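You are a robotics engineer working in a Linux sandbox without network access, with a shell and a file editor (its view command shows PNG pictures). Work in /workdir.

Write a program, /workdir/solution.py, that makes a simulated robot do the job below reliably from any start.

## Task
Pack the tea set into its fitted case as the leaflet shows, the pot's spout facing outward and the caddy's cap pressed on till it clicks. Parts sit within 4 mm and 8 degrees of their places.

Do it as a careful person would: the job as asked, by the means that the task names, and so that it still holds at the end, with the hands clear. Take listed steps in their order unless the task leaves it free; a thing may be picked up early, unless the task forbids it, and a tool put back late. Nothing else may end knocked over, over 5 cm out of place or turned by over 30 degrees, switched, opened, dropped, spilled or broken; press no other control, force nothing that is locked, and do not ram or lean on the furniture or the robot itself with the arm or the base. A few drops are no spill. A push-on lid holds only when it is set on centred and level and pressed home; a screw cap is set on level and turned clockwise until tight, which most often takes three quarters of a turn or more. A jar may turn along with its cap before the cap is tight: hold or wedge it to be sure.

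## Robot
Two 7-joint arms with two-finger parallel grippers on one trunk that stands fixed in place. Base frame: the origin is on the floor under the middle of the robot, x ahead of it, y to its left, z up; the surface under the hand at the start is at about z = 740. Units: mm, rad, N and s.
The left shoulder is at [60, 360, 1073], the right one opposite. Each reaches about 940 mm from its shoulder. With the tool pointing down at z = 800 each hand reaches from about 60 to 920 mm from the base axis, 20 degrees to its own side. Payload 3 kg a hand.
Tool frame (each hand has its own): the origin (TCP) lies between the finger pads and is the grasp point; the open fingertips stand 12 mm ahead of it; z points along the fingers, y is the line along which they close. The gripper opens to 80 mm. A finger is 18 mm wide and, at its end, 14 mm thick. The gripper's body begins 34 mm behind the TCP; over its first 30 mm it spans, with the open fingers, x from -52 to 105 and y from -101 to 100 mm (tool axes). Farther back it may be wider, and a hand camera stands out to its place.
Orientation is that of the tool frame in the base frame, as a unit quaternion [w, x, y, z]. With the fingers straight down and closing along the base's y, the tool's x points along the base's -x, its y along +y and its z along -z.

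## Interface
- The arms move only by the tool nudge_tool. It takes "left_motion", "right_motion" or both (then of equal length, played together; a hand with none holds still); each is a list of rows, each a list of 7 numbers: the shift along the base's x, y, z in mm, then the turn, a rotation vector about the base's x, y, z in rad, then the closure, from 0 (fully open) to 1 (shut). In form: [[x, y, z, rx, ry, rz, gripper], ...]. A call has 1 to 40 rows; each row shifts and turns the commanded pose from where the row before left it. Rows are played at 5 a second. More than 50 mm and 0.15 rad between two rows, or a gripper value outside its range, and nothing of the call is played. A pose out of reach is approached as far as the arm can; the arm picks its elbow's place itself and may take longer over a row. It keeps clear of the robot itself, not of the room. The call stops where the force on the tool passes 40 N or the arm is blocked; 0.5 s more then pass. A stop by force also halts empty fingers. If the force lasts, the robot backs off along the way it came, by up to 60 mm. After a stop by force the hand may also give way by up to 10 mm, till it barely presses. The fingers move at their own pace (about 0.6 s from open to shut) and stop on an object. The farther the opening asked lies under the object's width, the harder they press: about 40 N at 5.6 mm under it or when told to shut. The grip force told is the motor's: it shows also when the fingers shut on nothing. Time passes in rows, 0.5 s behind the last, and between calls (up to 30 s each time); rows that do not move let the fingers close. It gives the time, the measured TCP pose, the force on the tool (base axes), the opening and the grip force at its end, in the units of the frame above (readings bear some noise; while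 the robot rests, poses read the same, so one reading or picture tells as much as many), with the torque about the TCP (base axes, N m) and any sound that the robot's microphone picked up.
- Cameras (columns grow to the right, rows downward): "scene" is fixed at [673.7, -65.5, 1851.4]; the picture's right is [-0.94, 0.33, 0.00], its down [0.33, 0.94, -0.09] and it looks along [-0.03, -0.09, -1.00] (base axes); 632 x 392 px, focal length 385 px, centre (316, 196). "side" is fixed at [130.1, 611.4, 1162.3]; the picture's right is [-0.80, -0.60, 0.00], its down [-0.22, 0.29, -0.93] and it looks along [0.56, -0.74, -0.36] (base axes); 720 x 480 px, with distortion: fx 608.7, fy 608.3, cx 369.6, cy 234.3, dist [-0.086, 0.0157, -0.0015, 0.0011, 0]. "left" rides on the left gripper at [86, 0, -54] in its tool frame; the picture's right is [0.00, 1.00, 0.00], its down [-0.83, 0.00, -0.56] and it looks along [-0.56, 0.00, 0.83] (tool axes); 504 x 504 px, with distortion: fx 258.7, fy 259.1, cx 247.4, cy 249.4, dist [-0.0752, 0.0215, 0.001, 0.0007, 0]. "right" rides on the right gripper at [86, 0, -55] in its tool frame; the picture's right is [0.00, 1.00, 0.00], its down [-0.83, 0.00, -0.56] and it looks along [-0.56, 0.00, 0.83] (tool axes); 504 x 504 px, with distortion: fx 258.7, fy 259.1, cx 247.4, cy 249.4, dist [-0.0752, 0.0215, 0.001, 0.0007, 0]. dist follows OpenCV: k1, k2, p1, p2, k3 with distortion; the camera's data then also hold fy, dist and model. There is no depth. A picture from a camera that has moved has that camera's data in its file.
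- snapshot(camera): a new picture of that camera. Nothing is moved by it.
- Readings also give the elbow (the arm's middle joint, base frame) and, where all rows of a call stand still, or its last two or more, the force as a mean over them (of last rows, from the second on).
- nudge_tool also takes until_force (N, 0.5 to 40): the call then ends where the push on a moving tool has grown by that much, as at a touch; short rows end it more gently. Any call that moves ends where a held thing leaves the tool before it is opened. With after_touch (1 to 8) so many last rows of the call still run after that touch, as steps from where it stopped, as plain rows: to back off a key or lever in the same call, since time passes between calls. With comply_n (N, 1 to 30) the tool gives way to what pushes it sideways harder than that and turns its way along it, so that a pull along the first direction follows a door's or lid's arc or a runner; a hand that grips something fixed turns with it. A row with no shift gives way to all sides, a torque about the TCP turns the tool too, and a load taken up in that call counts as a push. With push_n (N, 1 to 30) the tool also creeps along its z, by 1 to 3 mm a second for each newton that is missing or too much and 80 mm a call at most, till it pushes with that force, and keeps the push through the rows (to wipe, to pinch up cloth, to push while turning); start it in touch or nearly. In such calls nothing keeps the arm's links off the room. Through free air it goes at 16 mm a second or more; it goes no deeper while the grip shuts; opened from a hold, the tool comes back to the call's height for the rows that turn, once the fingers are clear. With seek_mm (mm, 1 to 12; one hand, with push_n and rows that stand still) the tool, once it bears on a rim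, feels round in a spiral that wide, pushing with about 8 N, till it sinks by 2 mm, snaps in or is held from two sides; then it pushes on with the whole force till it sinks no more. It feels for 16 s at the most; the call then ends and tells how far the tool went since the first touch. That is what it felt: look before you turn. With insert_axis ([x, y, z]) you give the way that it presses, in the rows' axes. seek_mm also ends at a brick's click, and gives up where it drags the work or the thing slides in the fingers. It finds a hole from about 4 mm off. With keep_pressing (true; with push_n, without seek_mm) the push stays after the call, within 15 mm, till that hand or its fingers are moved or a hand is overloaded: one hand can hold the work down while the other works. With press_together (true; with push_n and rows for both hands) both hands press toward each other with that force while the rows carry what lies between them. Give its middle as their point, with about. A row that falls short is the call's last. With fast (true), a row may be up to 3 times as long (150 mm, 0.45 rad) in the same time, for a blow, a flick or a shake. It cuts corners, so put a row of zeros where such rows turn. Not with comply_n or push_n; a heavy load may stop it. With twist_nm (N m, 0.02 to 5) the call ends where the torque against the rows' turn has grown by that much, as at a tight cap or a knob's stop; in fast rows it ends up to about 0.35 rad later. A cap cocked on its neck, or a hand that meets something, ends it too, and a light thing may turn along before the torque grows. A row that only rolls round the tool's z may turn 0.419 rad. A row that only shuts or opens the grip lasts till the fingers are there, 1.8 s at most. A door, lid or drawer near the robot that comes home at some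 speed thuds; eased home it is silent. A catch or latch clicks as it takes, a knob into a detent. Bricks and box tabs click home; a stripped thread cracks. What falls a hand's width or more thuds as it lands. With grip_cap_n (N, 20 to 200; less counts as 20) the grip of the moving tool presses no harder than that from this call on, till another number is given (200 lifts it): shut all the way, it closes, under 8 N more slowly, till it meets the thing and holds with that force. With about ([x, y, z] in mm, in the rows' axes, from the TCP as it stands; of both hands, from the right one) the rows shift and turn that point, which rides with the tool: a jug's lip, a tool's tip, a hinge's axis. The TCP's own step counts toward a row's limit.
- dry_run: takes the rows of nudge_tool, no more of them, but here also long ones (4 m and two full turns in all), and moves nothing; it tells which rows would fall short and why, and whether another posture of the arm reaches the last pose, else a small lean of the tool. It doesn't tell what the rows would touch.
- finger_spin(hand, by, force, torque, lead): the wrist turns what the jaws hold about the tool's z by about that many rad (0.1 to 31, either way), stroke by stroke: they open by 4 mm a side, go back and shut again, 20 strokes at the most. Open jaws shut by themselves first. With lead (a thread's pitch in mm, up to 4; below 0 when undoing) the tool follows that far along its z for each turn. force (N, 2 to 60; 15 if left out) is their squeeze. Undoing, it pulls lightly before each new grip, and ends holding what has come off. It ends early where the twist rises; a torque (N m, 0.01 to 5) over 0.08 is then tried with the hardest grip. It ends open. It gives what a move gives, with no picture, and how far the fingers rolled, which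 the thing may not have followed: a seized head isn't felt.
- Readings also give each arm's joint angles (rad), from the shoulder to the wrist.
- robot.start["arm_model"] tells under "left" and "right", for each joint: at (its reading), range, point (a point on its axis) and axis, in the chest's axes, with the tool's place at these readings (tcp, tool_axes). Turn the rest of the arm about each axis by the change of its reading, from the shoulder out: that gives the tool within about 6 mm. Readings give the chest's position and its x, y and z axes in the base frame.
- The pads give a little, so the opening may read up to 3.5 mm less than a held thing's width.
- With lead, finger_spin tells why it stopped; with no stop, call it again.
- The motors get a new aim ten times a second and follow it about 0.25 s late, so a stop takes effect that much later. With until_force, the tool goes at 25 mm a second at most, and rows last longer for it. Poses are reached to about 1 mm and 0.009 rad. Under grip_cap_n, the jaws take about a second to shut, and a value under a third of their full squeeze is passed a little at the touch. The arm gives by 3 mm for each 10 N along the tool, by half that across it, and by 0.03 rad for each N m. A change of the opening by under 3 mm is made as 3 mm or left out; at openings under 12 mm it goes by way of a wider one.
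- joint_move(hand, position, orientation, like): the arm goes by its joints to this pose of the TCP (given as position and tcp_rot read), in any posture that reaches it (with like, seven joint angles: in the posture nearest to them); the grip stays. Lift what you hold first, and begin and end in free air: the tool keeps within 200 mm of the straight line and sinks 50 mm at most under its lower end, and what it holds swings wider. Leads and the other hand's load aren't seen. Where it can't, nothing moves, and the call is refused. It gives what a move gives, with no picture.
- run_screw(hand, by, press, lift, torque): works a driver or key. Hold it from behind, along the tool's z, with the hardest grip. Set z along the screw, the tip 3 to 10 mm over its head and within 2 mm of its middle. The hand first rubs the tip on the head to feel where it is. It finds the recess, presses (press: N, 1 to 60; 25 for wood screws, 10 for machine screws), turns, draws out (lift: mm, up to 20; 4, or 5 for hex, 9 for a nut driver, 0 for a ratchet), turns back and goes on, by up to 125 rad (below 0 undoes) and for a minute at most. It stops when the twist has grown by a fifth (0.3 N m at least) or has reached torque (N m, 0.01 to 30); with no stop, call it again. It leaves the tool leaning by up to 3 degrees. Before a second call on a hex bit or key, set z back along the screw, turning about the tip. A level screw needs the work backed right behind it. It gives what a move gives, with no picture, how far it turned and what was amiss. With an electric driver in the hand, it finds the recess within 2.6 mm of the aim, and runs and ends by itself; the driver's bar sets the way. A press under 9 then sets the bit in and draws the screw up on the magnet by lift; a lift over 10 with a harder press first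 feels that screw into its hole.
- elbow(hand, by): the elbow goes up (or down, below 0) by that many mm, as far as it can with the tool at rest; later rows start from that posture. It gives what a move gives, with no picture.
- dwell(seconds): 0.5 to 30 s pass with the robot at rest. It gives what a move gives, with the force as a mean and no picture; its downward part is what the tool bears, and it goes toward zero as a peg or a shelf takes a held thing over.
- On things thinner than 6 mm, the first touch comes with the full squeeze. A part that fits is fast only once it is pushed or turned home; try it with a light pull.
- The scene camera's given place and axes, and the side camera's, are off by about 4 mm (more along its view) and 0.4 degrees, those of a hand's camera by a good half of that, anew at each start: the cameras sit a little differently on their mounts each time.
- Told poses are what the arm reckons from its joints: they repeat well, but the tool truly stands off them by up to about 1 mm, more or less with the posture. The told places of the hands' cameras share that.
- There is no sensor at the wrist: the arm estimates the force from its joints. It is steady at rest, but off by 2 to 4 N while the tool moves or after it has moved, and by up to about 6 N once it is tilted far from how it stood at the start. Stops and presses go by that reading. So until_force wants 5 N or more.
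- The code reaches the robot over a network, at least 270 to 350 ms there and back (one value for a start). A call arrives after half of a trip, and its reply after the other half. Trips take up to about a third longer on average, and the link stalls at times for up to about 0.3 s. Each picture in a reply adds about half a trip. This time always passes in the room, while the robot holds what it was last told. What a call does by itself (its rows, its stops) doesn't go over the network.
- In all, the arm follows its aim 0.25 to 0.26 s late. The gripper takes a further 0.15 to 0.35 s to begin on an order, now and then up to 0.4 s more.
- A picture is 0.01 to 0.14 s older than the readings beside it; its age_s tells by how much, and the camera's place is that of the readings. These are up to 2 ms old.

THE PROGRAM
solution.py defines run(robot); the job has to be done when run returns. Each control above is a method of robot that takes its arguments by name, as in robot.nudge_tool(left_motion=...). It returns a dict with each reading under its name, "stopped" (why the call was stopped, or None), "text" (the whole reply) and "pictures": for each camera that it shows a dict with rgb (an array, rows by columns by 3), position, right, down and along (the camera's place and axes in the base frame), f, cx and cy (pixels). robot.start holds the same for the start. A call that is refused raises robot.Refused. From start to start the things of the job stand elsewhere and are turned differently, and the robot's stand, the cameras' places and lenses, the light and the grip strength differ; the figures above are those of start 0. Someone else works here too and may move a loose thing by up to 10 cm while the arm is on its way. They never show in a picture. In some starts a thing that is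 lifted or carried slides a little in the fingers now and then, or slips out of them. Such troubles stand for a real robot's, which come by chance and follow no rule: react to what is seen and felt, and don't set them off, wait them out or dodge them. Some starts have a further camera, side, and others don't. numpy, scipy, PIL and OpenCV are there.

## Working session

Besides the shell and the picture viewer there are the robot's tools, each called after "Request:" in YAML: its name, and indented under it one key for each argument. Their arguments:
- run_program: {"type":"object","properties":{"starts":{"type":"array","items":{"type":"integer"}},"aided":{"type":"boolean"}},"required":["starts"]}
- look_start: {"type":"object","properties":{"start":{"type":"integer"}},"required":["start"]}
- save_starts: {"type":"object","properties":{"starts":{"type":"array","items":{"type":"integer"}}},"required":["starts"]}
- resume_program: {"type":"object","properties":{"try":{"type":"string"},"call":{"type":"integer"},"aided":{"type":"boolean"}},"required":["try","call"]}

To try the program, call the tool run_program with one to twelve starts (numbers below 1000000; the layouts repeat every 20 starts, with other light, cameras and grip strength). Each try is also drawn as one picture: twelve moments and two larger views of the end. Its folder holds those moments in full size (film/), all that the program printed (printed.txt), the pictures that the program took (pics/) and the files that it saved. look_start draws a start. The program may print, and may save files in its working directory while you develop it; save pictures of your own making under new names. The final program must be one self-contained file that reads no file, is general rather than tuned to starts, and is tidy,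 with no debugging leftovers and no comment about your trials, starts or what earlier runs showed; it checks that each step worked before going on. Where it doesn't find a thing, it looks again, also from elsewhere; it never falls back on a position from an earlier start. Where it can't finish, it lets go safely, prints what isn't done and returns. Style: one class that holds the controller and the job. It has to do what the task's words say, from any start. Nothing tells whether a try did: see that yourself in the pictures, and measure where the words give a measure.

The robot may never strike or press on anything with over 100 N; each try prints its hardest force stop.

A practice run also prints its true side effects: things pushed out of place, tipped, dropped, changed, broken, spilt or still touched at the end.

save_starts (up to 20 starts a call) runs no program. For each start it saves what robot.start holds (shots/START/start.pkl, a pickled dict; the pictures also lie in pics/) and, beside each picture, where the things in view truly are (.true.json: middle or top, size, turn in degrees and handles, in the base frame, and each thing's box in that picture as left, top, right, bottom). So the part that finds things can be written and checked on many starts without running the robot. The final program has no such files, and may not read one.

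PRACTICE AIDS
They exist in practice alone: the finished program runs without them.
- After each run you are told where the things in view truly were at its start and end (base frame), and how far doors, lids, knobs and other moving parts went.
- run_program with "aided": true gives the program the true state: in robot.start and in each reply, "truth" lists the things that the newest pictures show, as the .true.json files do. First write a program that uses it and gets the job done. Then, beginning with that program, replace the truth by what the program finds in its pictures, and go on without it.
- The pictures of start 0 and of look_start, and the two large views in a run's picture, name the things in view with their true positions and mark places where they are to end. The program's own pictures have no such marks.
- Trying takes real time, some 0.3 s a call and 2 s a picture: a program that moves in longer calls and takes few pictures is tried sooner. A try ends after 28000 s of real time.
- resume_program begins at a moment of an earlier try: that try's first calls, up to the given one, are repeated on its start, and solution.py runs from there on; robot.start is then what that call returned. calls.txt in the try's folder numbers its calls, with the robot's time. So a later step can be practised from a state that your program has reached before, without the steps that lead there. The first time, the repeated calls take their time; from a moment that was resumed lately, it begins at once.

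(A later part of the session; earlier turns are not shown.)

```bash
cd /workdir; ls runs/043_start165; cut -c1-220 runs/043_start165/log.txt | head -150
```

```text
calls.txt
film
film.png
log.txt
pics
printed.txt
shots.pkl
solution.py
states.pkl
   0.0 -- attempt at call 0 [ 11  -4   5 123   0  60  16] [  9 -10   6 134   1  56  14]
  94.7 found cup0.76 cup0.72 cup0.72 cup0.76 jug0.74 lid0.83 pot0.73 cap0.78 cad0.70 sau0.80 sau0.82 sau0.78 sau0.80 sie0.63 bru0.72 inf0.63 ton0.75 missing []
 126.3 plan 0 caddy right direct c3.3 lean 1 20 tilt 19 0 w44 open 60 head -13 45 call 67
 135.3   study #30 True [ 717.7 -420.7  746.3] t18.4 y104 s0.88 e0.91 | truth d[-0.1  0.3 -0.2] t19 y134.0
 135.3 plan 0 caddy right direct c3.3 lean 2 20 tilt 18 0 w44 open 60 head -14 45 call 73
 142.7   study #31 True [ 717.7 -420.9  746.4] t18.3 y101 s0.86 e0.90 | truth d[-0.1  0.1 -0.1] t19 y134.0
 148.9   study #32 True [ 718.6 -421.5  746.2] t18.6 y108 s0.84 e0.87 | truth d[ 1.  -0.4 -0.3] t19 y134.0
 151.4   gap 43.1
 159.5 DROP caddy [ 622.6 -101.8  885.2] row 15 of 18 case [  49.6 -101.5   97.9]
 161.8 PRINT Setback: the caddy slipped out of the fingers.
 161.8 -- attempt at call 84 [ -4 -37  -9 151  -6  65  -8] [ 16  18   9 125  14  19 -33]
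 171.2   case #33 True [ 0.1  0.4 -0.   0.   0.  -0.1]
 171.2   inplace #33 0 False False e0.24 c0.54 s0.15 mm647 [ 49.1 -84.4 -12.9] t34.5 y167
 187.5   case #35 True [ 0.1  0.2 -0.3  0.  -0.   0.1]
 187.5   near [624.6 -99.9 867.7] #38 []
 187.5 refound [('caddy', '[ 621.4 -195.2  788.5] t114.6 y177', 0.51, '| truth d[ 3.7 12.8 -7. ] t55 y-175.0')] []
 221.7    dry left hand would fall short: row 13 (row 13: the arm would meet the robot's body; short by 20.0 mm and 0.0 rad; no clear posture reaches the last pose 
 221.7 plan 0 caddy left RELAY [ 386.6 -128.   758.4] c36.5 lean 18 78 tilt 115 24 w49 open 54 head -93 -135 call 105
 235.2   study #40 True [ 620.8 -197.   793.8] t125.0 y-173 s0.77 e0.86 | truth d[ 3.4  8.1 -6.5] t55 y-175.0
 235.2    dry left hand would fall short: row 8 (row 8: the arm would meet the robot's body; short by 55.0 mm and 0.0 rad; no clear posture reaches the last pose fr
 235.2 plan 0 caddy left RELAY [ 379.3 -139.3  758. ] c56.8 lean 24 84 tilt 125 51 w42 open 47 head -81 -135 call 113
 272.5   study #41 True [ 620.8 -196.7  794.5] t126.0 y-171 s0.73 e0.84 | truth d[ 3.4  8.  -6.1] t55 y-175.0
 279.2   study #42 True [ 621.3 -196.8  794.3] t124.4 y-172 s0.77 e0.98 | truth d[ 4.8  9.1 -5.7] t57 y-173.0
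 281.8   gap 41.1
 285.0    stop 123 left None [494.0, -145.5, 956.7] [0.3, -0.3, -0.9] gap 40.5 ['left hand out of reach, approached as far as the arm can: row 24 (row 24: the arm would meet the other arm; short by 9.0 mm and 0.07 rad)']
 290.7   armroom 199 sink 169 [ 52.8  41.5  11.2  78.3 -46.9  90.1 -33.8]
 290.7   armroom 199 sink 169 [ 52.8  41.5  11.2  78.3 -46.9  90.1 -33.8]
 290.7    stop 124 left None [492.7, -145.5, 956.5] [0.3, -0.1, -1.2] gap 40.5 ['left hand out of reach, approached as far as the arm can: row 1 (row 1: the arm would meet the other arm; short by 10.0 mm and 0.07 rad)']
 291.8 PRINT Setback: the left hand was held up on its way.
 291.8 -- attempt at call 124 [ 53  41  11  79 -47  90 -34] [  6 -38 -17 151 -12  66  -3]
 293.6    dry left hand would fall short: row 1, 2, 3, 4 (row 1: the arm would meet the other arm; short by 89.0 mm and 0.0 rad; another posture of the arm reaches 
 293.6    dry left hand would fall short: row 1, 2, 3, 4 (row 1: the arm would meet the other arm; short by 89.0 mm and 0.0 rad; another posture of the arm reaches 
 293.6    dry left hand would fall short: row 1, 2, 3 (row 1: the arm would meet the other arm; short by 89.0 mm and 0.0 rad; another posture of the arm reaches the
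 293.6    dry left hand would fall short: row 1, 2, 3, 4 (row 1: the arm would meet the other arm; short by 89.0 mm and 0.0 rad; another posture of the arm reaches 
 293.6    dry left hand would fall short: row 1, 2, 3, 4, 5 (row 1: the arm would meet the other arm; short by 89.0 mm and 0.0 rad; another posture of the arm reach
 293.6    dry left hand would fall short: row 1, 2, 3, 4, 5, 6 (row 1: the arm would meet the other arm; short by 89.0 mm and 0.0 rad; no clear posture reaches the 
 293.6    dry left hand would fall short: row 1, 2, 3, 4, 5, 6 (row 1: the arm would meet the other arm; short by 89.0 mm and 0.0 rad; no clear posture reaches the 
 293.6    dry left hand would fall short: row 1, 2, 3, 4, 5, 6 (row 1: the arm would meet the other arm; short by 89.0 mm and 0.0 rad; no clear posture reaches the 
 293.6    dry left hand would fall short: row 1, 2, 3 (row 1: the arm would meet the other arm; short by 89.0 mm and 0.0 rad; another posture of the arm reaches the
 293.6 PRINT Setback: there is no free spot for the caddy.
 293.6 -- attempt at call 134 [ 57  41   6  79 -44  88 -35] [  6 -38 -17 151 -12  66  -3]
 298.3    dry left hand would fall short: row 1, 2, 3, 4 (row 1: the arm would meet the other arm; short by 89.0 mm and 0.0 rad; another posture of the arm reaches 
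 298.3    dry left hand would fall short: row 1, 2, 3, 4 (row 1: the arm would meet the other arm; short by 89.0 mm and 0.0 rad; another posture of the arm reaches 
 298.3    dry left hand would fall short: row 1, 2, 3 (row 1: the arm would meet the other arm; short by 89.0 mm and 0.0 rad; another posture of the arm reaches the
 298.3    dry left hand would fall short: row 1, 2, 3, 4, 5 (row 1: the arm would meet the other arm; short by 89.0 mm and 0.0 rad; another posture of the arm reach
 298.3    dry left hand would fall short: row 1, 2, 3, 4, 5, 6 (row 1: the arm would meet the other arm; short by 89.0 mm and 0.0 rad; another posture of the arm re
 298.3    dry left hand would fall short: row 1, 2, 3, 4, 5, 6 (row 1: the arm would meet the other arm; short by 89.0 mm and 0.0 rad; no clear posture reaches the 
 298.3    dry left hand would fall short: row 1, 2, 3, 4, 5, 6 (row 1: the arm would meet the other arm; short by 89.0 mm and 0.0 rad; no clear posture reaches the 
 298.3    dry left hand would fall short: row 1, 2, 3, 4, 5, 6 (row 1: the arm would meet the other arm; short by 89.0 mm and 0.0 rad; no clear posture reaches the 
 298.3    dry left hand would fall short: row 1, 2, 3 (row 1: the arm would meet the other arm; short by 89.0 mm and 0.0 rad; another posture of the arm reaches the
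 298.3 PRINT Setback: there is no free spot for the caddy.
 298.3 -- attempt at call 144 [ 57  41   6  79 -44  88 -35] [  6 -38 -17 151 -12  66  -3]
 303.0    dry left hand would fall short: row 1, 2, 3, 4 (row 1: the arm would meet the other arm; short by 90.0 mm and 0.0 rad; another posture of the arm reaches 
 303.0    dry left hand would fall short: row 1, 2, 3, 4 (row 1: the arm would meet the other arm; short by 90.0 mm and 0.0 rad; another posture of the arm reaches 
 303.0    dry left hand would fall short: row 1, 2, 3 (row 1: the arm would meet the other arm; short by 90.0 mm and 0.0 rad; another posture of the arm reaches the
 303.0    dry left hand would fall short: row 1, 2, 3, 4 (row 1: the arm would meet the other arm; short by 90.0 mm and 0.0 rad; another posture of the arm reaches 
 303.0    dry left hand would fall short: row 1, 2, 3, 4, 5 (row 1: the arm would meet the other arm; short by 90.0 mm and 0.0 rad; another posture of the arm reach
 303.0    dry left hand would fall short: row 1, 2, 3, 4, 5, 6 (row 1: the arm would meet the other arm; short by 90.0 mm and 0.0 rad; no clear posture reaches the 
 303.0    dry left hand would fall short: row 1, 2, 3, 4, 5, 6 (row 1: the arm would meet the other arm; short by 90.0 mm and 0.0 rad; no clear posture reaches the 
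 303.0    dry left hand would fall short: row 1, 2, 3, 4, 5, 6 (row 1: the arm would meet the other arm; short by 90.0 mm and 0.0 rad; no clear posture reaches the 
 303.0    dry left hand would fall short: row 1, 2, 3 (row 1: the arm would meet the other arm; short by 90.0 mm and 0.0 rad; another posture of the arm reaches the
 303.0 PRINT Setback: there is no free spot for the caddy.
 303.0 -- attempt at call 154 [ 57  41   6  79 -44  88 -35] [  6 -38 -17 151 -12  66  -3]
 307.8    dry left hand would fall short: row 1, 2, 3, 4 (row 1: the arm would meet the other arm; short by 90.0 mm and 0.0 rad; another posture of the arm reaches 
 307.8    dry left hand would fall short: row 1, 2, 3, 4 (row 1: the arm would meet the other arm; short by 90.0 mm and 0.0 rad; another posture of the arm reaches 
 307.8    dry left hand would fall short: row 1, 2, 3 (row 1: the arm would meet the other arm; short by 90.0 mm and 0.0 rad; another posture of the arm reaches the
 307.8    dry left hand would fall short: row 1, 2, 3, 4 (row 1: the arm would meet the other arm; short by 90.0 mm and 0.0 rad; another posture of the arm reaches 
 307.8    dry left hand would fall short: row 1, 2, 3, 4, 5, 6 (row 1: the arm would meet the other arm; short by 90.0 mm and 0.0 rad; another posture of the arm re
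 307.8    dry left hand would fall short: row 1, 2, 3, 4, 5, 6 (row 1: the arm would meet the other arm; short by 90.0 mm and 0.0 rad; no clear posture reaches the 
 307.8    dry left hand would fall short: row 1, 2, 3, 4, 5, 6 (row 1: the arm would meet the other arm; short by 90.0 mm and 0.0 rad; no clear posture reaches the 
 307.8    dry left hand would fall short: row 1, 2, 3, 4, 5, 6 (row 1: the arm would meet the other arm; short by 90.0 mm and 0.0 rad; no clear posture reaches the 
 307.8    dry left hand would fall short: row 1, 2, 3 (row 1: the arm would meet the other arm; short by 90.0 mm and 0.0 rad; another posture of the arm reaches the
 307.8 PRINT Setback: there is no free spot for the caddy.
 307.8 -- attempt at call 164 [ 57  40   6  79 -44  88 -35] [  6 -38 -17 151 -12  66  -3]
 312.6    dry left hand would fall short: row 1, 2, 3, 4 (row 1: the arm would meet the other arm; short by 90.0 mm and 0.0 rad; another posture of the arm reaches 
 312.6    dry left hand would fall short: row 1, 2, 3, 4 (row 1: the arm would meet the other arm; short by 90.0 mm and 0.0 rad; another posture of the arm reaches 
 312.6    dry left hand would fall short: row 1, 2, 3 (row 1: the arm would meet the other arm; short by 90.0 mm and 0.0 rad; another posture of the arm reaches the
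 312.6    dry left hand would fall short: row 1, 2, 3, 4 (row 1: the arm would meet the other arm; short by 90.0 mm and 0.0 rad; another posture of the arm reaches 
 312.6    dry left hand would fall short: row 1, 2, 3, 4, 5, 6 (row 1: the arm would meet the other arm; short by 90.0 mm and 0.0 rad; another posture of the arm re
 312.6    dry left hand would fall short: row 1, 2, 3, 4, 5, 6 (row 1: the arm would meet the other arm; short by 90.0 mm and 0.0 rad; no clear posture reaches the 
 312.6    dry left hand would fall short: row 1, 2, 3, 4, 5, 6 (row 1: the arm would meet the other arm; short by 90.0 mm and 0.0 rad; no clear posture reaches the 
 312.6    dry left hand would fall short: row 1, 2, 3, 4, 5, 6 (row 1: the arm would meet the other arm; short by 90.0 mm and 0.0 rad; no clear posture reaches the 
 312.6    dry left hand would fall short: row 1, 2, 3 (row 1: the arm would meet the other arm; short by 90.0 mm and 0.0 rad; another posture of the arm reaches the
 312.6 PRINT Setback: there is no free spot for the caddy.
 312.6 -- attempt at call 174 [ 60  40   2  79 -42  87 -36] [  6 -38 -17 151 -12  66  -3]
 317.3    dry left hand would fall short: row 1, 2, 3, 4 (row 1: the arm would meet the other arm; short by 90.0 mm and 0.0 rad; another posture of the arm reaches 
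 317.3    dry left hand would fall short: row 1, 2, 3, 4 (row 1: the arm would meet the other arm; short by 90.0 mm and 0.0 rad; another posture of the arm reaches 
 317.3    dry left hand would fall short: row 1, 2, 3 (row 1: the arm would meet the other arm; short by 90.0 mm and 0.0 rad; another posture of the arm reaches the
 317.3    dry left hand would fall short: row 1, 2, 3, 4, 5 (row 1: the arm would meet the other arm; short by 90.0 mm and 0.0 rad; another posture of the arm reach
 317.3    dry left hand would fall short: row 1, 2, 3, 4, 5, 6 (row 1: the arm would meet the other arm; short by 90.0 mm and 0.0 rad; another posture of the arm re
 317.3    dry left hand would fall short: row 1, 2, 3, 4, 5, 6 (row 1: the arm would meet the other arm; short by 90.0 mm and 0.0 rad; no clear posture reaches the 
 317.3    dry left hand would fall short: row 1, 2, 3, 4, 5, 6 (row 1: the arm would meet the other arm; short by 90.0 mm and 0.0 rad; no clear posture reaches the 
 317.3    dry left hand would fall short: row 1, 2, 3, 4, 5, 6 (row 1: the arm would meet the other arm; short by 90.0 mm and 0.0 rad; no clear posture reaches the 
 317.3    dry left hand would fall short: row 1, 2, 3 (row 1: the arm would meet the other arm; short by 90.0 mm and 0.0 rad; another posture of the arm reaches the
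 317.3 PRINT Setback: there is no free spot for the caddy.
 317.3 -- attempt at call 184 [ 60  40   2  79 -42  87 -36] [  6 -38 -17 151 -12  66  -3]
 322.1    dry left hand would fall short: row 1, 2, 3, 4 (row 1: the arm would meet the other arm; short by 90.0 mm and 0.0 rad; another posture of the arm reaches 
 322.1    dry left hand would fall short: row 1, 2, 3, 4 (row 1: the arm would meet the other arm; short by 90.0 mm and 0.0 rad; another posture of the arm reaches 
 322.1    dry left hand would fall short: row 1, 2, 3 (row 1: the arm would meet the other arm; short by 90.0 mm and 0.0 rad; another posture of the arm reaches the
 322.1    dry left hand would fall short: row 1, 2, 3, 4, 5 (row 1: the arm would meet the other arm; short by 90.0 mm and 0.0 rad; another posture of the arm reach
 322.1    dry left hand would fall short: row 1, 2, 3, 4, 5, 6 (row 1: the arm would meet the other arm; short by 90.0 mm and 0.0 rad; another posture of the arm re
 322.1    dry left hand would fall short: row 1, 2, 3, 4, 5, 6 (row 1: the arm would meet the other arm; short by 90.0 mm and 0.0 rad; no clear posture reaches the 
 322.1    dry left hand would fall short: row 1, 2, 3, 4, 5, 6 (row 1: the arm would meet the other arm; short by 90.0 mm and 0.0 rad; no clear posture reaches the 
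 322.1    dry left hand would fall short: row 1, 2, 3, 4, 5, 6 (row 1: the arm would meet the other arm; short by 90.0 mm and 0.0 rad; no clear posture reaches the 
 322.1    dry left hand would fall short: row 1, 2, 3 (row 1: the arm would meet the other arm; short by 90.0 mm and 0.0 rad; another posture of the arm reaches the
 322.1 PRINT Setback: there is no free spot for the caddy.
 322.1 -- attempt at call 194 [ 60  40   2  79 -42  87 -37] [  6 -38 -17 151 -12  66  -3]
 326.9    dry left hand would fall short: row 1, 2, 3, 4 (row 1: the arm would meet the other arm; short by 90.0 mm and 0.0 rad; another posture of the arm reaches 
 326.9    dry left hand would fall short: row 1, 2, 3, 4 (row 1: the arm would meet the other arm; short by 90.0 mm and 0.0 rad; another posture of the arm reaches 
 326.9    dry left hand would fall short: row 1, 2, 3 (row 1: the arm would meet the other arm; short by 90.0 mm and 0.0 rad; another posture of the arm reaches the
 326.9    dry left hand would fall short: row 1, 2, 3, 4, 5 (row 1: the arm would meet the other arm; short by 90.0 mm and 0.0 rad; another posture of the arm reach
 326.9    dry left hand would fall short: row 1, 2, 3, 4, 5, 6 (row 1: the arm would meet the other arm; short by 90.0 mm and 0.0 rad; another posture of the arm re
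 326.9    dry left hand would fall short: row 1, 2, 3, 4, 5, 6 (row 1: the arm would meet the other arm; short by 90.0 mm and 0.0 rad; no clear posture reaches the 
 326.9    dry left hand would fall short: row 1, 2, 3, 4, 5, 6 (row 1: the arm would meet the other arm; short by 90.0 mm and 0.0 rad; no clear posture reaches the 
 326.9    dry left hand would fall short: row 1, 2, 3, 4, 5, 6 (row 1: the arm would meet the other arm; short by 90.0 mm and 0.0 rad; no clear posture reaches the 
 326.9    dry left hand would fall short: row 1, 2, 3 (row 1: the arm would meet the other arm; short by 90.0 mm and 0.0 rad; another posture of the arm reaches the
 326.9 PRINT Setback: there is no free spot for the caddy.
 326.9 -- attempt at call 204 [ 60  40   2  79 -42  87 -37] [  6 -38 -17 151 -12  66  -3]
 331.7    dry left hand would fall short: row 1, 2, 3, 4 (row 1: the arm would meet the other arm; short by 90.0 mm and 0.0 rad; another posture of the arm reaches 
 331.7    dry left hand would fall short: row 1, 2, 3, 4 (row 1: the arm would meet the other arm; short by 90.0 mm and 0.0 rad; another posture of the arm reaches 
 331.7    dry left hand would fall short: row 1, 2, 3 (row 1: the arm would meet the other arm; short by 90.0 mm and 0.0 rad; another posture of the arm reaches the
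 331.7    dry left hand would fall short: row 1, 2, 3, 4, 5 (row 1: the arm would meet the other arm; short by 90.0 mm and 0.0 rad; another posture of the arm reach
 331.7    dry left hand would fall short: row 1, 2, 3, 4, 5, 6 (row 1: the arm would meet the other arm; short by 90.0 mm and 0.0 rad; another posture of the arm re
 331.7    dry left hand would fall short: row 1, 2, 3, 4, 5, 6 (row 1: the arm would meet the other arm; short by 90.0 mm and 0.0 rad; no clear posture reaches the 
 331.7    dry left hand would fall short: row 1, 2, 3, 4, 5, 6 (row 1: the arm would meet the other arm; short by 90.0 mm and 0.0 rad; no clear posture reaches the 
 331.7    dry left hand would fall short: row 1, 2, 3, 4, 5, 6 (row 1: the arm would meet the other arm; short by 90.0 mm and 0.0 rad; no clear posture reaches the 
 331.7    dry left hand would fall short: row 1, 2, 3 (row 1: the arm would meet the other arm; short by 90.0 mm and 0.0 rad; another posture of the arm reaches the
 331.7 PRINT Setback: there is no free spot for the caddy.
 331.7 -- attempt at call 214 [ 60  40   2  79 -42  87 -37] [  6 -38 -17 151 -12  66  -3]
 336.5    dry left hand would fall short: row 1, 2, 3, 4 (row 1: the arm would meet the other arm; short by 90.0 mm and 0.0 rad; another posture of the arm reaches 
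 336.5    dry left hand would fall short: row 1, 2, 3, 4 (row 1: the arm would meet the other arm; short by 90.0 mm and 0.0 rad; another posture of the arm reaches 
 336.5    dry left hand would fall short: row 1, 2, 3 (row 1: the arm would meet the other arm; short by 90.0 mm and 0.0 rad; another posture of the arm reaches the
 336.5    dry left hand would fall short: row 1, 2, 3, 4, 5 (row 1: the arm would meet the other arm; short by 90.0 mm and 0.0 rad; another posture of the arm reach
 336.5    dry left hand would fall short: row 1, 2, 3, 4, 5, 6 (row 1: the arm would meet the other arm; short by 90.0 mm and 0.0 rad; another posture of the arm re
 336.5    dry left hand would fall short: row 1, 2, 3, 4, 5, 6 (row 1: the arm would meet the other arm; short by 90.0 mm and 0.0 rad; no clear posture reaches the 
 336.5    dry left hand would fall short: row 1, 2, 3, 4, 5, 6 (row 1: the arm would meet the other arm; short by 90.0 mm and 0.0 rad; no clear posture reaches the 
 336.5    dry left hand would fall short: row 1, 2, 3, 4, 5, 6 (row 1: the arm would meet the other arm; short by 90.0 mm and 0.0 rad; no clear posture reaches the 
 336.5    dry left hand would fall short: row 1, 2, 3 (row 1: the arm would meet the other arm; short by 90.0 mm and 0.0 rad; another posture of the arm reaches the
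 336.5 PRINT Setback: there is no free spot for the caddy.
 336.5 -- attempt at call 224 [ 60  40   2  79 -42  87 -37] [  6 -38 -17 151 -12  66  -3]
 341.3    dry left hand would fall short: row 1, 2, 3, 4 (row 1: the arm would meet the other arm; short by 90.0 mm and 0.0 rad; another posture of the arm reaches 
 341.3    dry left hand would fall short: row 1, 2, 3, 4 (row 1: the arm would meet the other arm; short by 90.0 mm and 0.0 rad; another posture of the arm reaches 
 341.3    dry left hand would fall short: row 1, 2, 3 (row 1: the arm would meet the other arm; short by 90.0 mm and 0.0 rad; another posture of the arm reaches the
 341.3    dry left hand would fall short: row 1, 2, 3, 4, 5 (row 1: the arm would meet the other arm; short by 90.0 mm and 0.0 rad; another posture of the arm reach
 341.3    dry left hand would fall short: row 1, 2, 3, 4, 5, 6 (row 1: the arm would meet the other arm; short by 90.0 mm and 0.0 rad; another posture of the arm re
 341.3    dry left hand would fall short: row 1, 2, 3, 4, 5, 6 (row 1: the arm would meet the other arm; short by 90.0 mm and 0.0 rad; no clear posture reaches the 
 341.3    dry left hand would fall short: row 1, 2, 3, 4, 5, 6 (row 1: the arm would meet the other arm; short by 90.0 mm and 0.0 rad; no clear posture reaches the 
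 341.3    dry left hand would fall short: row 1, 2, 3, 4, 5, 6 (row 1: the arm would meet the other arm; short by 90.0 mm and 0.0 rad; no clear posture reaches the 
 341.3    dry left hand would fall short: row 1, 2, 3 (row 1: the arm would meet the other arm; short by 90.0 mm and 0.0 rad; another posture of the arm reaches the
 341.3 PRINT Setback: there is no free spot for the caddy.
```

```bash
cd /workdir; cat src/p6.py | sed -n 1,380p
```

```text
# ---------------------------------------------------------------- the job

# Camera places (offset from the case's top for the left hand, tilt, heading) for the first looks at the case.
CASE_LOOKS = [((-60, 0, 230), 15, 0), ((-150, 0, 170), 40, 0), ((-30, 110, 180), 30, -80), ((-70, -90, 180), 30, 45)]
# Camera offsets (x, y) for the left hand's half of the table, and others for looking again.
SURVEYS = [[(-10, 230), (-10, 430), (-110, 430), (-110, 230), (-210, 230), (-210, 430)],
           [(-260, 80), (-120, 80), (20, 140), (40, 330), (30, 520), (-150, 560), (-160, 330), (-290, 330)]]
LOOKOUTS = [((450, -60, 1140), 0), ((430, -220, 1170), 20), ((380, 60, 1200), 0), ((500, 0, 1200), -20)]
SURVEY_HEIGHT = 235.0
PARKING = np.array([400.0, 440.0, 1080.0])
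TOUCH = 7.0
SQUEEZE = 40.0
HARDEST_PRESS = 34.0
SIDEWAYS_GIVE = 0.15
MOST_TURN = 5.5
ATTEMPTS = 14


class TeaSetPacker:
    """Moves the two hands, keeps track of where everything is and packs the parts one by one."""

    def __init__(self, robot):
        self.robot, self.reading = robot, robot.start
        self.opening = dict.fromkeys(SIDES, FULL_GAP)
        self.offset = {hand: np.zeros(3) for hand in SIDES}
        self.mount = {hand: inverse(self.tool(hand)) @ camera_pose(robot.start['pictures'][hand]) for hand in SIDES}
        self.mount_error = {hand: pose() for hand in SIDES}
        self.foam = dict.fromkeys(SIDES, USUAL_FOAM)
        self.bench = None
        self.loose, self.lost, self.packed = [], [], {}
        self.load = None
        self.doubts, self.misses = [], []
        self.stock_taken = self.clicked = self.handled = self.inspection_due = False

    # -- moving

    def tool(self, hand):
        w, x, y, z = self.reading[f'{hand}_tcp_rot']
        return pose(self.reading[f'{hand}_position'] + self.offset[hand], Rotation.from_quat([x, y, z, w]).as_matrix())

    def gap(self, hand):
        return self.reading[f'{hand}_finger_gap']

    def force(self, hand):
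        return np.array(self.reading[f'{hand}_wrist_force'])

    def rows(self, hand, poses):
        closure = float(np.clip(1 - self.opening[hand] / FULL_GAP, 0, 1))
        return [[*twist_between(a, b).tolist(), closure] for a, b in zip([self.tool(hand)] + poses, poses)]

    def play(self, hand, poses, **options):
        """Moves the hand through the poses and tells whether it got to the last one unhindered."""
        rows = self.rows(hand, poses)
        for first in range(0, len(rows), 40):
            self.reading = self.robot.nudge_tool(**{f'{hand}_motion': rows[first:first + 40]}, **options)
            self.clicked |= any(line.startswith('heard') and ('snap' in line or 'click' in line)
                                for line in self.reading['text'].splitlines())
            stopped = self.reading['stopped']
            self.check_load(stopped or '')
            if stopped:
                return False
        miss = twist_between(self.tool(hand), poses[-1])
        return np.linalg.norm(miss[:3]) < 5 and np.linalg.norm(miss[3:]) < 0.04

    def slide(self, hand, target, stride, **options):
        """Moves the hand in a straight line and lets it settle."""
        return self.play(hand, path(hand, self.tool(hand), target, stride) + [target] * 2, **options)

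    def feel(self, hand, target, stride=4):
        """Moves the hand slowly in a straight line and tells whether it got there without a touch."""
        return self.slide(hand, target, stride, until_force=TOUCH)

    def lift(self, hand, height, stride=8):
        self.slide(hand, raised(self.tool(hand), height), stride)

    def boxes(self, hand):
        """Boxes round the hand and what it holds."""
        boxes = hand_boxes(*sorted([self.gap(hand), self.opening[hand] or self.gap(hand)]))
        if self.load and self.load.hand == hand:
            corners = carry(self.load.grip, SHAPES[self.load.kind].corners)
            boxes = np.concatenate([boxes, [[corners.min(0), corners.max(0)]]])
        return boxes

    def arm_room(self, hand, sink):
        """How far the middle of the forearm would be from everything, were the hand to sink by so much."""
        model = self.robot.start['arm_model'][hand]
        roll = turn(Z, np.degrees(model['at'][6] - self.reading[f'{hand}_joint angles'][6]))
        wrist = carry(self.tool(hand), roll @ model['tool_axes'] @ np.subtract(model['point'][5], model['tcp']))
        forearm = np.linspace(wrist, self.reading[f'{hand}_elbow'], 12) - sink * Z
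        return min(cKDTree(self.cloud()).query(forearm)[0].min(), np.min(forearm[:, 2] - floor(self.bench, forearm)))

    def make_room_for_arm(self, hand, sink):
        """Raises the elbow if a leaning hand could not otherwise sink by so much."""
        if self.arm_room(hand, sink) < ARM_RADIUS:
            self.reading = self.robot.elbow(hand=hand, by=250)
        if self.arm_room(hand, sink) < ARM_RADIUS:
            self.misses += [self.tool(hand)] * 3
            raise RuntimeError(f'the {hand} arm has no room to come down')

    def travel(self, hand, target):
        """Moves the hand over everything to the target; near the table it comes down by feel."""
        poses = [self.tool(hand)]
        if self.bench:
            stride = 30 if self.load else 45
            poses = route(hand, poses[0], target, self.boxes(hand), self.cloud(), self.bench, stride)
        if lean_of(target) > STEEP:
            self.play(hand, poses + poses[-1:])
            self.make_room_for_arm(hand, self.tool(hand)[2, 3] - target[2, 3] + 30)
            poses = path(hand, self.tool(hand), poses[-1], 30)
        if target[2, 3] < min(poses[-1][2, 3] - 1, CASE_TOP + 100):
            arrived = self.play(hand, poses + poses[-1:]) and self.feel(hand, target, 5)
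        else:
            arrived = self.play(hand, poses + path(hand, poses[-1], target, 30) + [target] * 2)
        if not arrived:
            raise RuntimeError(f'the {hand} hand was held up on its way')

    def reaches(self, hand, targets):
        poses = []
        for target in targets:
            poses += path(hand, (poses or [self.tool(hand)])[-1], target, 120, 0.8)
        return 'fall short' not in self.robot.dry_run(**{f'{hand}_motion': self.rows(hand, poses)})['text']

    def set_fingers(self, hand, opening):
        self.opening[hand] = opening
        self.play(hand, [self.tool(hand)], grip_cap_n=SQUEEZE)

    def park(self, hand):
        parking = pose(PARKING * [1, SIDES[hand], 1], DOWN)
        if np.linalg.norm(twist_between(self.tool(hand), parking)) > 6:
            self.travel(hand, parking)

    def take_over(self, hand):
        """Gets the other hand out of this one's way."""
        self.park(next(other for other in SIDES if other != hand))

    def nearest_hand(self, point):
        return min(SIDES, key=lambda hand: np.linalg.norm(from_shoulder(hand, point)))

    # -- looking

    def view_of(self, hand, picture):
        camera = camera_pose(picture)
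        return make_view(picture, camera @ inverse(self.mount[hand]), camera @ self.mount_error[hand], self.gap(hand),
                         self.foam[hand])

    def picture(self, hand):
        """A new picture; from it on, the tool's place is reckoned so as to agree with the camera's."""
        picture = self.robot.snapshot(camera=hand)['pictures'][hand]
        self.offset[hand] += (camera_pose(picture) @ inverse(self.mount[hand]) - self.tool(hand))[:3, 3]
        return picture

    def look(self, hand):
        return self.view_of(hand, self.picture(hand))

    def pictures_from(self, hand, stations):
        """Pictures from those of the (camera place, tilt, heading) that the hand can reach."""
        self.take_over(hand)
        self.opening[hand] = FULL_GAP
        for camera, tilt, heading in stations:
            tool = looking(np.array(camera, float), tilt, heading, self.mount[hand])
            clear = not self.bench or clearance(tool, self.boxes(hand), self.cloud()) > 15
            if clear and self.reaches(hand, [tool]):
                self.travel(hand, tool)
                yield self.picture(hand)

    def views_from(self, hand, stations, most=None):
        return [self.view_of(hand, picture) for picture in islice(self.pictures_from(hand, stations), most)]

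    def close_views(self, hand, point):
        """Views of a point from near by, from two sides."""
        stations = [(point + turn(Z, heading) @ (-110, 0, 150), 36, heading)
                    for heading in np.array([0, -60, 45, -120, 90]) * SIDES[hand]]
        return self.views_from(hand, stations, 2)

    def survey(self, hand, offsets):
        return self.views_from(hand, [(self.bench.case[:3, 3] + (x, y * SIDES[hand], SURVEY_HEIGHT), 23, 0)
                                      for x, y in offsets])

    # -- knowing where things are

    def parts(self, without=None):
        return [part for part in [*self.packed.values(), *self.loose] if part is not without]

    def cloud(self, without=None):
        return obstacles(self.bench, self.parts(without))

    def blockers(self, without=None):
        return [(SHAPES[part.kind], part.frame) for part in self.parts(without)] + [(CASE, self.bench.case)]

    def missing(self):
        """The kinds of the parts whose places are not known."""
        kinds = [step.kind for step in STEPS]
        for part in self.parts() + ([self.load] if self.load else []):
            kinds.remove(part.kind)
        return kinds

    def find_case(self):
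        for picture in self.pictures_from('right', [(camera, 22, heading) for camera, heading in LOOKOUTS]):
            view = self.view_of('right', picture)
            case = spot_case(view)
            if case is not None:
                return case, view
        raise RuntimeError('the case was not found')

    def calibrate_on(self, hand, case, doubt):
        """Learns how the hand's camera sits and how it shows the foam; gives the case's pose and the views."""
        side, self.mount_error[hand] = SIDES[hand], pose()
        pictures = list(self.pictures_from(hand, [(case[:3, 3] + np.array(offset) * [1, side, 1], tilt, heading * side)
                                                  for offset, tilt, heading in CASE_LOOKS]))
        views = [self.view_of(hand, picture) for picture in pictures]
        case, self.mount_error[hand] = calibrate(views, case, doubt)
        if len(views) < 2 or support(CASE, case, views).edges < 0.55:
            raise RuntimeError(f'the {hand} camera does not show the case clearly')
        tints = [tints_of(view, CASE, case, (), 200)[0] + view.foam for view in views]
        self.foam[hand] = np.median(np.vstack(tints), 0)
        return case, [self.view_of(hand, picture) for picture in pictures]

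    def take_stock(self):
        """Finds the case, the tray, the leaflet and the parts."""
        case, lookout = self.find_case()
        views = []
        for hand, doubt in (('right', (100, 100, 1)), ('left', (1, 1, 0.7))):
            case, close = self.calibrate_on(hand, case, doubt)
            self.bench = find_bench(case, close + views + [lookout])
            views += self.survey(hand, SURVEYS[0])
        self.bench = find_bench(case, close + views + [lookout])
        self.search_table(views)
        self.stock_taken = True

    def search_table(self, views, fallen=False):
        spots = spots_round(self.bench, self.bench.tray[:2, 3] - (35, 0), (306, 612))
        self.loose += search(self.missing(), views, spots, self.parts(), self.bench, fallen)

    def search_near(self, point):
        """Looks round a point for the missing parts, whether they stand or lie on something."""
        top = np.r_[point[:2], CASE_TOP + SURVEY_HEIGHT - 25]
        views = self.views_from(self.nearest_hand(point), [(top + (x, y, 0), tilt, 0) for x, y, tilt in
                                                           ((-150, 0, 28), (-60, 85, 20), (0, 0, 12), (-60, -85, 20))])
        self.track_case(views)
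        for fallen, reach in ((False, 162), (True, 126)):
            if views and self.missing():
                spots = spots_round(self.bench, point[:2], (reach, reach))
                found = search(self.missing(), views, spots, self.parts(), self.bench, fallen)
                self.loose += [part for part in found if part.support.score > 0.5 - 0.05 * fallen]

    def find_missing(self):
        """Looks for the parts whose places are not known: where they were last seen, then all over the table."""
        while self.lost:
            part = self.lost.pop()
            if part.kind == STEPS[self.due()].kind and np.linalg.norm((middle_of(part) - self.goal()[:3, 3])[:2]) < 60:
                self.check_place(self.nearest_hand(middle_of(part)), part)
            if part.kind in self.missing():
                self.search_near(middle_of(part))
        views = []
        for offsets in SURVEYS:
            if self.missing():
                views += [view for hand in SIDES for view in self.survey(hand, offsets)]
                self.track_case(views)
                self.search_table(views)
        for y in (-75, 75):
            if self.missing():
                self.search_near(carry(self.bench.case, (0, y, 0)))
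        if self.missing():
            self.search_table(views, fallen=True)

    def track_case(self, views):
        """Brings the case's pose, and with it those of the packed parts, up to date; tells whether it shows."""
        old, blockers = self.bench.case, self.blockers()[:-1]
        if self.load:
            blockers.append((SHAPES[self.load.kind], views[0].tool @ self.load.grip))
        for moved in (False, True):
            if support(CASE, old, views, blockers).seen < 150:
                break
            start = match_case(old, views) if moved else old
            case = fit(CASE, start, views, (5, 5, 0.1, 1e-4, 1e-4, 2.5), (5, 4, 2, 1.5), blockers)
            if support(CASE, case, views, blockers).edges > 0.45:
                for part in self.packed.values():
                    part.frame = case @ inverse(old) @ part.frame
                self.bench.case = case
                return True
        return False

    def forget(self, part):
        """Notes that a part has to be looked for anew."""
        self.loose = [other for other in self.loose if other is not part]
        self.lost.append(part)
        self.doubts.append(middle_of(part))

    def lose(self, part, trouble):
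        """Gives up the present attempt, to look for a part anew."""
        self.forget(part)
        raise RuntimeError(f'the {part.kind} {trouble}')

    def doubt(self, part):
        """Gives up on a part that a view does not show, unless a search has already borne out its place."""
        if all(np.linalg.norm(place - middle_of(part)) > 4 for place in self.doubts):
            self.lose(part, 'is not where it was')

    def study(self, part, views, thoroughly=False):
        """Tells whether the newest view shows a loose part, and if so brings its pose up to date."""
        blockers = self.blockers(part)
        fitted = refine(part.kind, part.frame, views, blockers, self.bench)
        if thoroughly:
            fitted = polish(fitted, views, blockers, self.bench)
        seen = support(SHAPES[part.kind], fitted.frame, views[-1:], blockers)
        if seen.score + seen.edges > 0.72:
            part.frame = fitted.frame
        return part.frame is fitted.frame

    def check_neighbours(self, part, view):
        for other in self.loose:
            if other is not part and np.linalg.norm(middle_of(other) - middle_of(part)) < 200:
                blockers = self.blockers(other)
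                if support(SHAPES[other.kind], other.frame, [view], blockers).seen > 4 * SHAPES[other.kind].radius:
                    seen = refine(other.kind, other.frame, [view], blockers, self.bench).support
                    if seen.score + seen.edges < 0.55:
                        self.doubt(other)

    # -- picking up

    def due(self):
        """The number of the first step that is not done, or None."""
        return next((number for number in range(len(STEPS)) if number not in self.packed), None)

    def goal(self, number=None):
        """Where the part of a step, by default the next, belongs."""
        step = STEPS[self.due() if number is None else number]
        if step.onto is None:
            return self.bench.case @ step.frame
        goal = self.goal(step.onto) @ step.frame
        if step.onto in self.packed:
            goal[:2, 3] = carry(self.packed[step.onto].frame, step.frame[:3, 3])[:2]
        return goal

    def goal_for(self, kind):
        """Where the next part of a kind belongs."""
        return self.goal(next(n for n, step in enumerate(STEPS) if step.kind == kind and n not in self.packed))

    def first_in_reach(self, options):
        """The best of the plans that its arm can carry out, or None; poses like those tried in vain rank lower."""
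        def cost(plan):
            return plan.cost + 1.5 * sum(np.sum(tool[:3, :3] * miss[:3, :3]) > 2.96
                                         for tool, miss in product((plan.pick, plan.place), self.misses))

        options = sorted(options, key=cost)
        for rank in sorted({int(1.3 ** power) - 1 for power in range(30)}):
            if rank < len(options):
                plan = options[rank]
                self.take_over(plan.hand)
                if self.reaches(plan.hand, [raised(plan.pick, 90), plan.pick, raised(plan.pick, 90),
                                            raised(plan.place, 80), plan.place]):
                    return plan
        return None

    def choose(self, parts, hands=tuple(SIDES)):
        """The best plan for any of the parts, or None."""
        due = [part for part in parts if part.kind == STEPS[self.due()].kind]
        for planner, candidates in ((direct_plans, due), (relay_plans, parts)):
            plan = self.first_in_reach(plan for part in candidates for plan in
                                       planner(part, self.goal_for(part.kind), hands, self.cloud(part), self.bench))
            if plan:
                return plan
        return None

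    def look_over(self, plan):
        """Views of the plan's part from above; one that has a front and a back is seen from two sides."""
        hand, hover, views = plan.hand, raised(plan.pick, 100), []
        self.opening[hand] = FULL_GAP
        heading, twist = heading_of(hand, hover)
        aside = pose(hover[:3, 3], turn(Z, heading - np.copysign(70, twist)) @ DOWN)
        if KINDS[plan.part.kind].symmetry == 1 or tilt_of(plan.part.frame) > 3:
            if clearance(aside, self.boxes(hand), self.cloud()) > 15 and self.reaches(hand, [aside, hover]):
                self.travel(hand, aside)
                views.append(self.look(hand))
        self.travel(hand, hover)
        return views + [self.look(hand)]

    def pick_up(self, plan):
        """Looks closely at the plan's part, takes it and gives the plan that was followed."""
        hand, part = plan.hand, plan.part
```

```bash
cd /workdir; cat src/p6.py | sed -n 380,730p
```

```text
        hand, part = plan.hand, plan.part
        views = self.look_over(plan)
        self.check_neighbours(part, views[-1])
        if not self.study(part, views, thoroughly=True):
            self.doubt(part)
        plan = self.choose([part], [hand]) or plan
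        if displacement(plan.pick, part.frame @ plan.grip.tool) > 4:
            raise RuntimeError(f'the {hand} hand has no way to move the {part.kind}')
        self.opening[hand] = plan.opening
        top = carry(part.frame, SHAPES[part.kind].corners)[:, 2].max()
        self.misses.append(plan.pick)
        self.travel(hand, raised(plan.pick, max(top + 2 * FINGERTIP - plan.pick[2, 3], 30)))
        if not self.study(part, views + [self.look(hand)]):
            self.doubt(part)
        target = part.frame @ plan.grip.tool
        self.feel(hand, raised(target, self.tool(hand)[2, 3] - target[2, 3]))
        if not self.feel(hand, target, 3) and self.tool(hand)[2, 3] > target[2, 3] + 2:
            self.lose(part, 'could not be reached round')
        view = self.look(hand)
        self.study(part, [view])
        grip = inverse(view.tool) @ part.frame
        if np.linalg.norm(carry(grip, plan.grip.tool[:3, 3])) > 5:
            raise RuntimeError(f'the {part.kind} has shifted between the fingers')
        self.set_fingers(hand, 0)
        self.play(hand, [self.tool(hand)] * 2)
        if not -5 < self.gap(hand) - plan.grip.width < 2.5:
            self.set_fingers(hand, plan.opening)
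            self.lose(part, 'was not gripped')
        self.misses.pop()
        self.loose, self.clicked = [other for other in self.loose if other is not part], False
        self.load = Record(kind=part.kind, hand=hand, grip=squared(grip, plan.grip.tool), gap=self.gap(hand))
        self.lift(hand, 24)
        return plan

    def held_part(self):
        return Record(kind=self.load.kind, frame=self.tool(self.load.hand) @ self.load.grip)

    def check_load(self, stopped):
        """Gives up the present attempt if the part has left the fingers."""
        load = self.load
        if load and ('left the tool' in stopped or self.gap(load.hand) < 0.6 * load.gap):
            part, self.load = self.held_part(), None
            self.lift(load.hand, 40)
            self.lose(part, 'slipped out of the fingers')

    def track_load(self, view):
        """Brings the held part's pose in the hand up to date; tells whether the view shows it."""
        load, shape, blockers = self.load, SHAPES[self.load.kind], [(CASE, self.bench.case)]

        def fitted(twist, spread):
            start = view.tool @ twisted(pose(), twist) @ load.grip
            frame = fit(shape, start, [view], spread, (7, 5, 3, 2, 1.5, 1.5), blockers, axes=view.tool[:3, :3])
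            return support(shape, frame, [view], blockers).edges, frame

        score, frame = fitted(np.zeros(6), (1.5, 0.3, 0.4, 0.2, 0.4, 1))
        for x, z, pitch in product((0, -5, 5), (0, 5), (0, -0.2, 0.2)):
            other = fitted(np.array([x, 0, z, 0, pitch, 0]), (5, 0.5, 4, 1, 8, 3))
            if other[0] > score + 0.06:
                score, frame = other
            if score > GOOD_SUPPORT:
                break
        if score > 0.3:
            load.grip = inverse(view.tool) @ frame
        return score > 0.3

    # -- putting down

    def tool_for(self, goal):
        """The tool pose nearest to the present one that brings the held part to the goal."""
        tools = [each @ inverse(self.load.grip) for each in spins(self.load.kind, goal, ROUND)]
        present = self.tool(self.load.hand)
        return max(tools, key=lambda tool: np.sum(tool[:3, :3] * present[:3, :3]))

    def let_go(self, play):
        """Opens the fingers a little and lifts the hand off the part, which it gives."""
        part, hand, self.load = self.held_part(), self.load.hand, None
        self.loose.append(part)
        self.set_fingers(hand, min(max(self.gap(hand) + play, 13), FULL_GAP))
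        self.play(hand, [self.tool(hand)])
        self.feel(hand, raised(self.tool(hand), 32), 5)
        return part

    def set_down(self, plan):
        """Stands the held part on a free spot."""
        hand = plan.hand
        self.misses.append(plan.place)
        self.travel(hand, raised(plan.place, 25))
        seen = self.track_load(self.look(hand))
        target = self.tool_for(plan.goal)
        self.feel(hand, raised(target, 10))
        self.feel(hand, raised(target, -1.5), 1.5)
        part = self.let_go(12)
        if not seen or tilt_of(part.frame) > 4:
            self.forget(part)

    def free_the_hands(self):
        """Stands a part that is still held on a free spot."""
        if self.load:
            hand = self.load.hand
            self.lift(hand, max(CASE_TOP + 70 - self.tool(hand)[2, 3], 1))
            grip = Record(tool=inverse(self.load.grip), width=self.load.gap)
            held = Record(hand=hand, pick=self.tool(hand), cost=0, grip=grip)
            goal = self.goal_for(self.load.kind)
            plan = self.first_in_reach(set_down_plans([held], self.held_part(), goal, self.cloud(), self.bench))
            if not plan:
                raise RuntimeError(f'there is no free spot for the {self.load.kind}')
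            self.set_down(plan)

    def line_up(self, height):
        """Brings the held part to a height over its place, by sight; gives the tool pose that seats it."""
        hand = self.load.hand
        for _ in range(5):
            view = self.look(hand)
            if not self.track_load(view):
                raise RuntimeError(f'the {self.load.kind} does not sit in the fingers as it should')
            if not self.track_case([view]):
                raise RuntimeError('the case is not where it was')
            seat = self.tool_for(self.goal())
            error = twist_between(view.tool, raised(seat, height))
            if np.linalg.norm(error[:2]) < 0.7 and abs(error[2]) < 3 and np.linalg.norm(error[3:]) < 0.015:
                break
            if np.linalg.norm(error[:2]) > 12:
                self.travel(hand, raised(seat, height + 10))
            else:
                self.feel(hand, raised(seat, height), 3)
        return seat

    def tipping(self):
        """How far the held part's z has swung since it was last seen."""
        before = self.held_part().frame[:3, 2]
        self.track_load(self.look(self.load.hand))
        return self.held_part().frame[:3, 2] - before

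    def insert(self, plan):
        """Lowers the held part into its place and lets go of it; if it catches on the rim, tries a little aside."""
        hand, step = plan.hand, STEPS[self.due()]
        self.travel(hand, raised(plan.place, step.depth + 14))
        shift = np.zeros(3)
        for probe in (0 * X, X, -X, Y, -Y, 0 * X):
            seat = pose(shift) @ self.line_up(step.depth + 4)
            drop, cost = letting_go(seat, self.load.gap + 1, self.cloud(), self.bench, 8)
            if cost == np.inf:
                raise RuntimeError(f'the {step.kind} has slid too far to be put in')
            self.feel(hand, raised(seat, step.depth + 1.5), 1.5)
            self.feel(hand, raised(seat, drop + 1), 2)
            left = self.tool(hand)[2, 3] - seat[2, 3]
            down = left < drop + 3 or step.kind == 'cap' and left < step.depth - 4
            tipping = self.tipping() if step.kind in BARS or not down else np.zeros(3)
            if np.linalg.norm(tipping) > 0.04:
                shift = shift + 1.5 * unit(tipping * [1, 1, 0])
            elif down:
                break
            else:
                shift = probe
            self.slide(hand, raised(seat, step.depth + 4), 6)
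        else:
            raise RuntimeError(f'the {step.kind} does not go into its place')
        if step.kind == 'cap':
            self.press(hand)
            self.feel(hand, raised(seat, 0.5), 2)
        return self.let_go(RELEASE)

    def press(self, hand):
        """Presses down from a touch, ever harder and giving way sideways, till the cap clicks; then eases off."""
        depth, at_touch = 0, self.force(hand)
        while not self.clicked and depth < 26 and self.force(hand)[2] < HARDEST_PRESS:
            aside = SIDEWAYS_GIVE * (self.force(hand) - at_touch)[:2]
            if not self.play(hand, [pose((*aside, -1)) @ self.tool(hand)]):
                return
            depth += 1
        self.lift(hand, depth)

    def press_with_fingertips(self, hand, cap):
        """Presses on the middle of a cap that lies on the caddy."""
        top = carry(cap.frame, 2 * SHAPES['cap'].middle)
        touching = pose(top + FINGERTIP * Z, turn(Z, heading_of(hand, self.tool(hand))[0]) @ DOWN)
        self.set_fingers(hand, 16)
        self.travel(hand, raised(touching, 14))
        self.feel(hand, raised(touching, -6), 1.5)
        self.press(hand)
        self.lift(hand, 60, 12)

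    # -- checking

    def anchor(self, views):
        """Tracks the case and corrects each view's camera by it, so that the views agree about what it holds."""
        if not self.track_case(views):
            return False
        for view in views:
            seen = fit(CASE, self.bench.case, [view], (3, 3, 2, 0.3, 0.3, 0.5), (5, 4, 2, 1.5), self.blockers()[:-1])
            view.camera = self.bench.case @ inverse(seen) @ view.camera
        return True

    def in_place(self, number, part, views):
        """Fits a part to views of a step's place; tells whether they show it there and how well it sits."""
        goal = max(spins(part.kind, self.goal(number), ROUND), key=lambda each: np.sum(each * part.frame))
        seen, frame = fit_at_goal(part.kind, goal, views, self.blockers(part))
        middle = pose(SHAPES[part.kind].middle * Z)
        error = twist_between(goal @ middle, frame @ middle)
        twins = [other for other in self.parts(part) if other.kind == part.kind]
        shown = seen.edges > 0.49 and all(np.linalg.norm(other.frame[:3, 3] - frame[:3, 3]) > 4 for other in twins)
        angles = np.degrees(error[3:])
        centred = np.linalg.norm(error[:2]) < 3.2 and np.linalg.norm(angles) < 7 and abs(angles[2]) < MOST_TURN
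        level = part.kind not in BARS or abs(frame[2, 0]) < 0.05
        return Record(frame=frame, seen=seen, shown=shown, centred=centred,
                      right=centred and level and np.linalg.norm(error[:3]) < 3.5)

    def accept(self, hand, part):
        """Counts a part that was let go as packed if it is seen to sit in its place."""
        self.opening[hand] = FULL_GAP
        self.lift(hand, 45, 15)
        views = [self.look(hand)]
        if KINDS[part.kind].symmetry == 1:
            views += self.close_views(hand, middle_of(part))
        self.anchor(views)
        verdict = self.in_place(self.due(), part, views)
        if not verdict.shown:
            self.lose(part, 'is not seen in its place')
        self.finish_step(hand, part, verdict)

    def check_place(self, hand, part):
        """Looks whether a part that was lost near its place has come to lie in it."""
        views = self.close_views(hand, carry(self.goal(), SHAPES[part.kind].middle))
        self.anchor(views)
        verdict = self.in_place(self.due(), part, views)
        if verdict.shown and verdict.seen.score > 0.35:
            self.loose.append(part)
            self.finish_step(hand, part, verdict)

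    def finish_step(self, hand, part, verdict):
        part.frame, done = verdict.frame, verdict.right
        if part.kind == 'cap':
            if verdict.centred and not self.clicked:
                self.press_with_fingertips(hand, part)
            done = self.clicked
        if not done:
            raise RuntimeError(f'the {part.kind} does not sit right')
        self.loose = [other for other in self.loose if other is not part]
        self.packed[self.due()], self.misses = part, []
        self.inspection_due |= self.handled and (part.kind == 'cap' or self.due() is None)

    def recheck(self, number, views):
        """The pose in which the views show a packed part; None if it no longer sits right and is due again."""
        part = self.packed[number]
        verdict = self.in_place(number, part, [views[k] for k in best_views(views, middle_of(part), 3)])
        if verdict.shown and verdict.right:
            return verdict.frame
        print(f'The {part.kind} no longer sits right.')
        self.lost.append(self.packed.pop(number))
        return None

    def inspect(self):
        """Looks whether the packed parts that lie uppermost still sit right.

        Those that don't are due again; once they are found, a second look goes to what they have laid bare.
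        """
        halves = [carry(self.bench.case, (0, y, 10)) for y in (-70, 70)]
        views = [view for point in halves for view in self.close_views(self.nearest_hand(point), point)]
        if not self.anchor(views):
            raise RuntimeError('the case is not where it was')
        middles = [middle_of(part) for part in self.parts()]
        for number, part in list(self.packed.items()):
            covered = any(np.hypot(x, y) < 20 and z > 3 for x, y, z in middles - middle_of(part))
            if not covered and part.kind != 'cap':
                self.recheck(number, views)
        if SIEVE_STEP in self.packed:
            self.check_jug()
        self.inspection_due, self.handled = self.handled and bool(self.lost), False

    def check_jug(self):
        """Looks down at the lip that shows from under the sieve; if the jug has turned, both are due again."""
        lip = carry(self.goal(JUG_STEP), JUG_LIP)
        hand, stations = self.nearest_hand(lip), [(lip + (-20, 0, 115), 22, heading) for heading in (0, 30, -30)]
        views = self.views_from(hand, stations, 1)
        sieve = self.recheck(SIEVE_STEP, views) if views and self.anchor(views) else None
        if sieve is not None:
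            jug = self.goal(JUG_STEP)
            jug[:2, 3] = sieve[:2, 3]
            turned = lip_turn(views[0], jug)
            if abs(turned) > MOST_TURN:
                print('The jug has turned under the sieve.')
                self.packed[JUG_STEP].frame = jug @ pose(rotation=turn(Z, turned))
                self.loose += [self.packed.pop(JUG_STEP), self.packed.pop(SIEVE_STEP)]

    # -- the job

    def pack_next(self):
        """Moves a part for the next step of the leaflet, or first one that lies on the case."""
        parts = ([part for part in self.loose if depth_in_case(self.bench, [middle_of(part)])[0] > -10]
                 or [part for part in self.loose if part.kind == STEPS[self.due()].kind])
        if not parts:
            raise RuntimeError(f'the {STEPS[self.due()].kind} was not found')
        plan = self.choose(parts)
        if not plan:
            self.lose(parts[0], 'can not be moved from where it seems to lie')
        self.handled = True
        plan = self.pick_up(plan)
        if plan.direct:
            self.accept(plan.hand, self.insert(plan))
        else:
            self.set_down(plan)

    def advance(self):
        """Does whatever has to come next."""
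        if not self.stock_taken:
            self.take_stock()
        self.free_the_hands()
        if self.inspection_due:
            self.inspect()
        if self.due() is not None and (self.lost or STEPS[self.due()].kind in self.missing()):
            self.find_missing()
        if self.due() is not None and not self.inspection_due:
            self.pack_next()

    def put_down_here(self):
        """Lowers a part that is still held till it touches something, and lets go of it."""
        if self.load:
            hand, lowest = self.load.hand, carry(self.held_part().frame, SHAPES[self.load.kind].corners)[:, 2].min()
            self.feel(hand, raised(self.tool(hand), TABLE_HEIGHT - lowest), 3)
            self.let_go(12)

    def attempt(self, action, *arguments):
        try:
            action(*arguments)
        except (RuntimeError, self.robot.Refused) as trouble:
            print(f'Setback: {trouble}.')

    def run(self):
        most, attempts = 0, 0
        while (self.due() is not None or self.inspection_due) and attempts < ATTEMPTS:
            self.attempt(self.advance)
            attempts = 0 if len(self.packed) > most else attempts + 1
            most = max(most, len(self.packed))
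        self.attempt(self.free_the_hands)
        self.attempt(self.put_down_here)
        for hand in SIDES:
            self.attempt(self.park, hand)
        left = [step.kind for number, step in enumerate(STEPS) if number not in self.packed]
        if left:
            print(f'Not packed: {", ".join(left)}.')
        else:
            print('The tea set is packed' + (', but the last look at it failed.' if self.inspection_due else '.'))


def run(robot):
    TeaSetPacker(robot).run()
```

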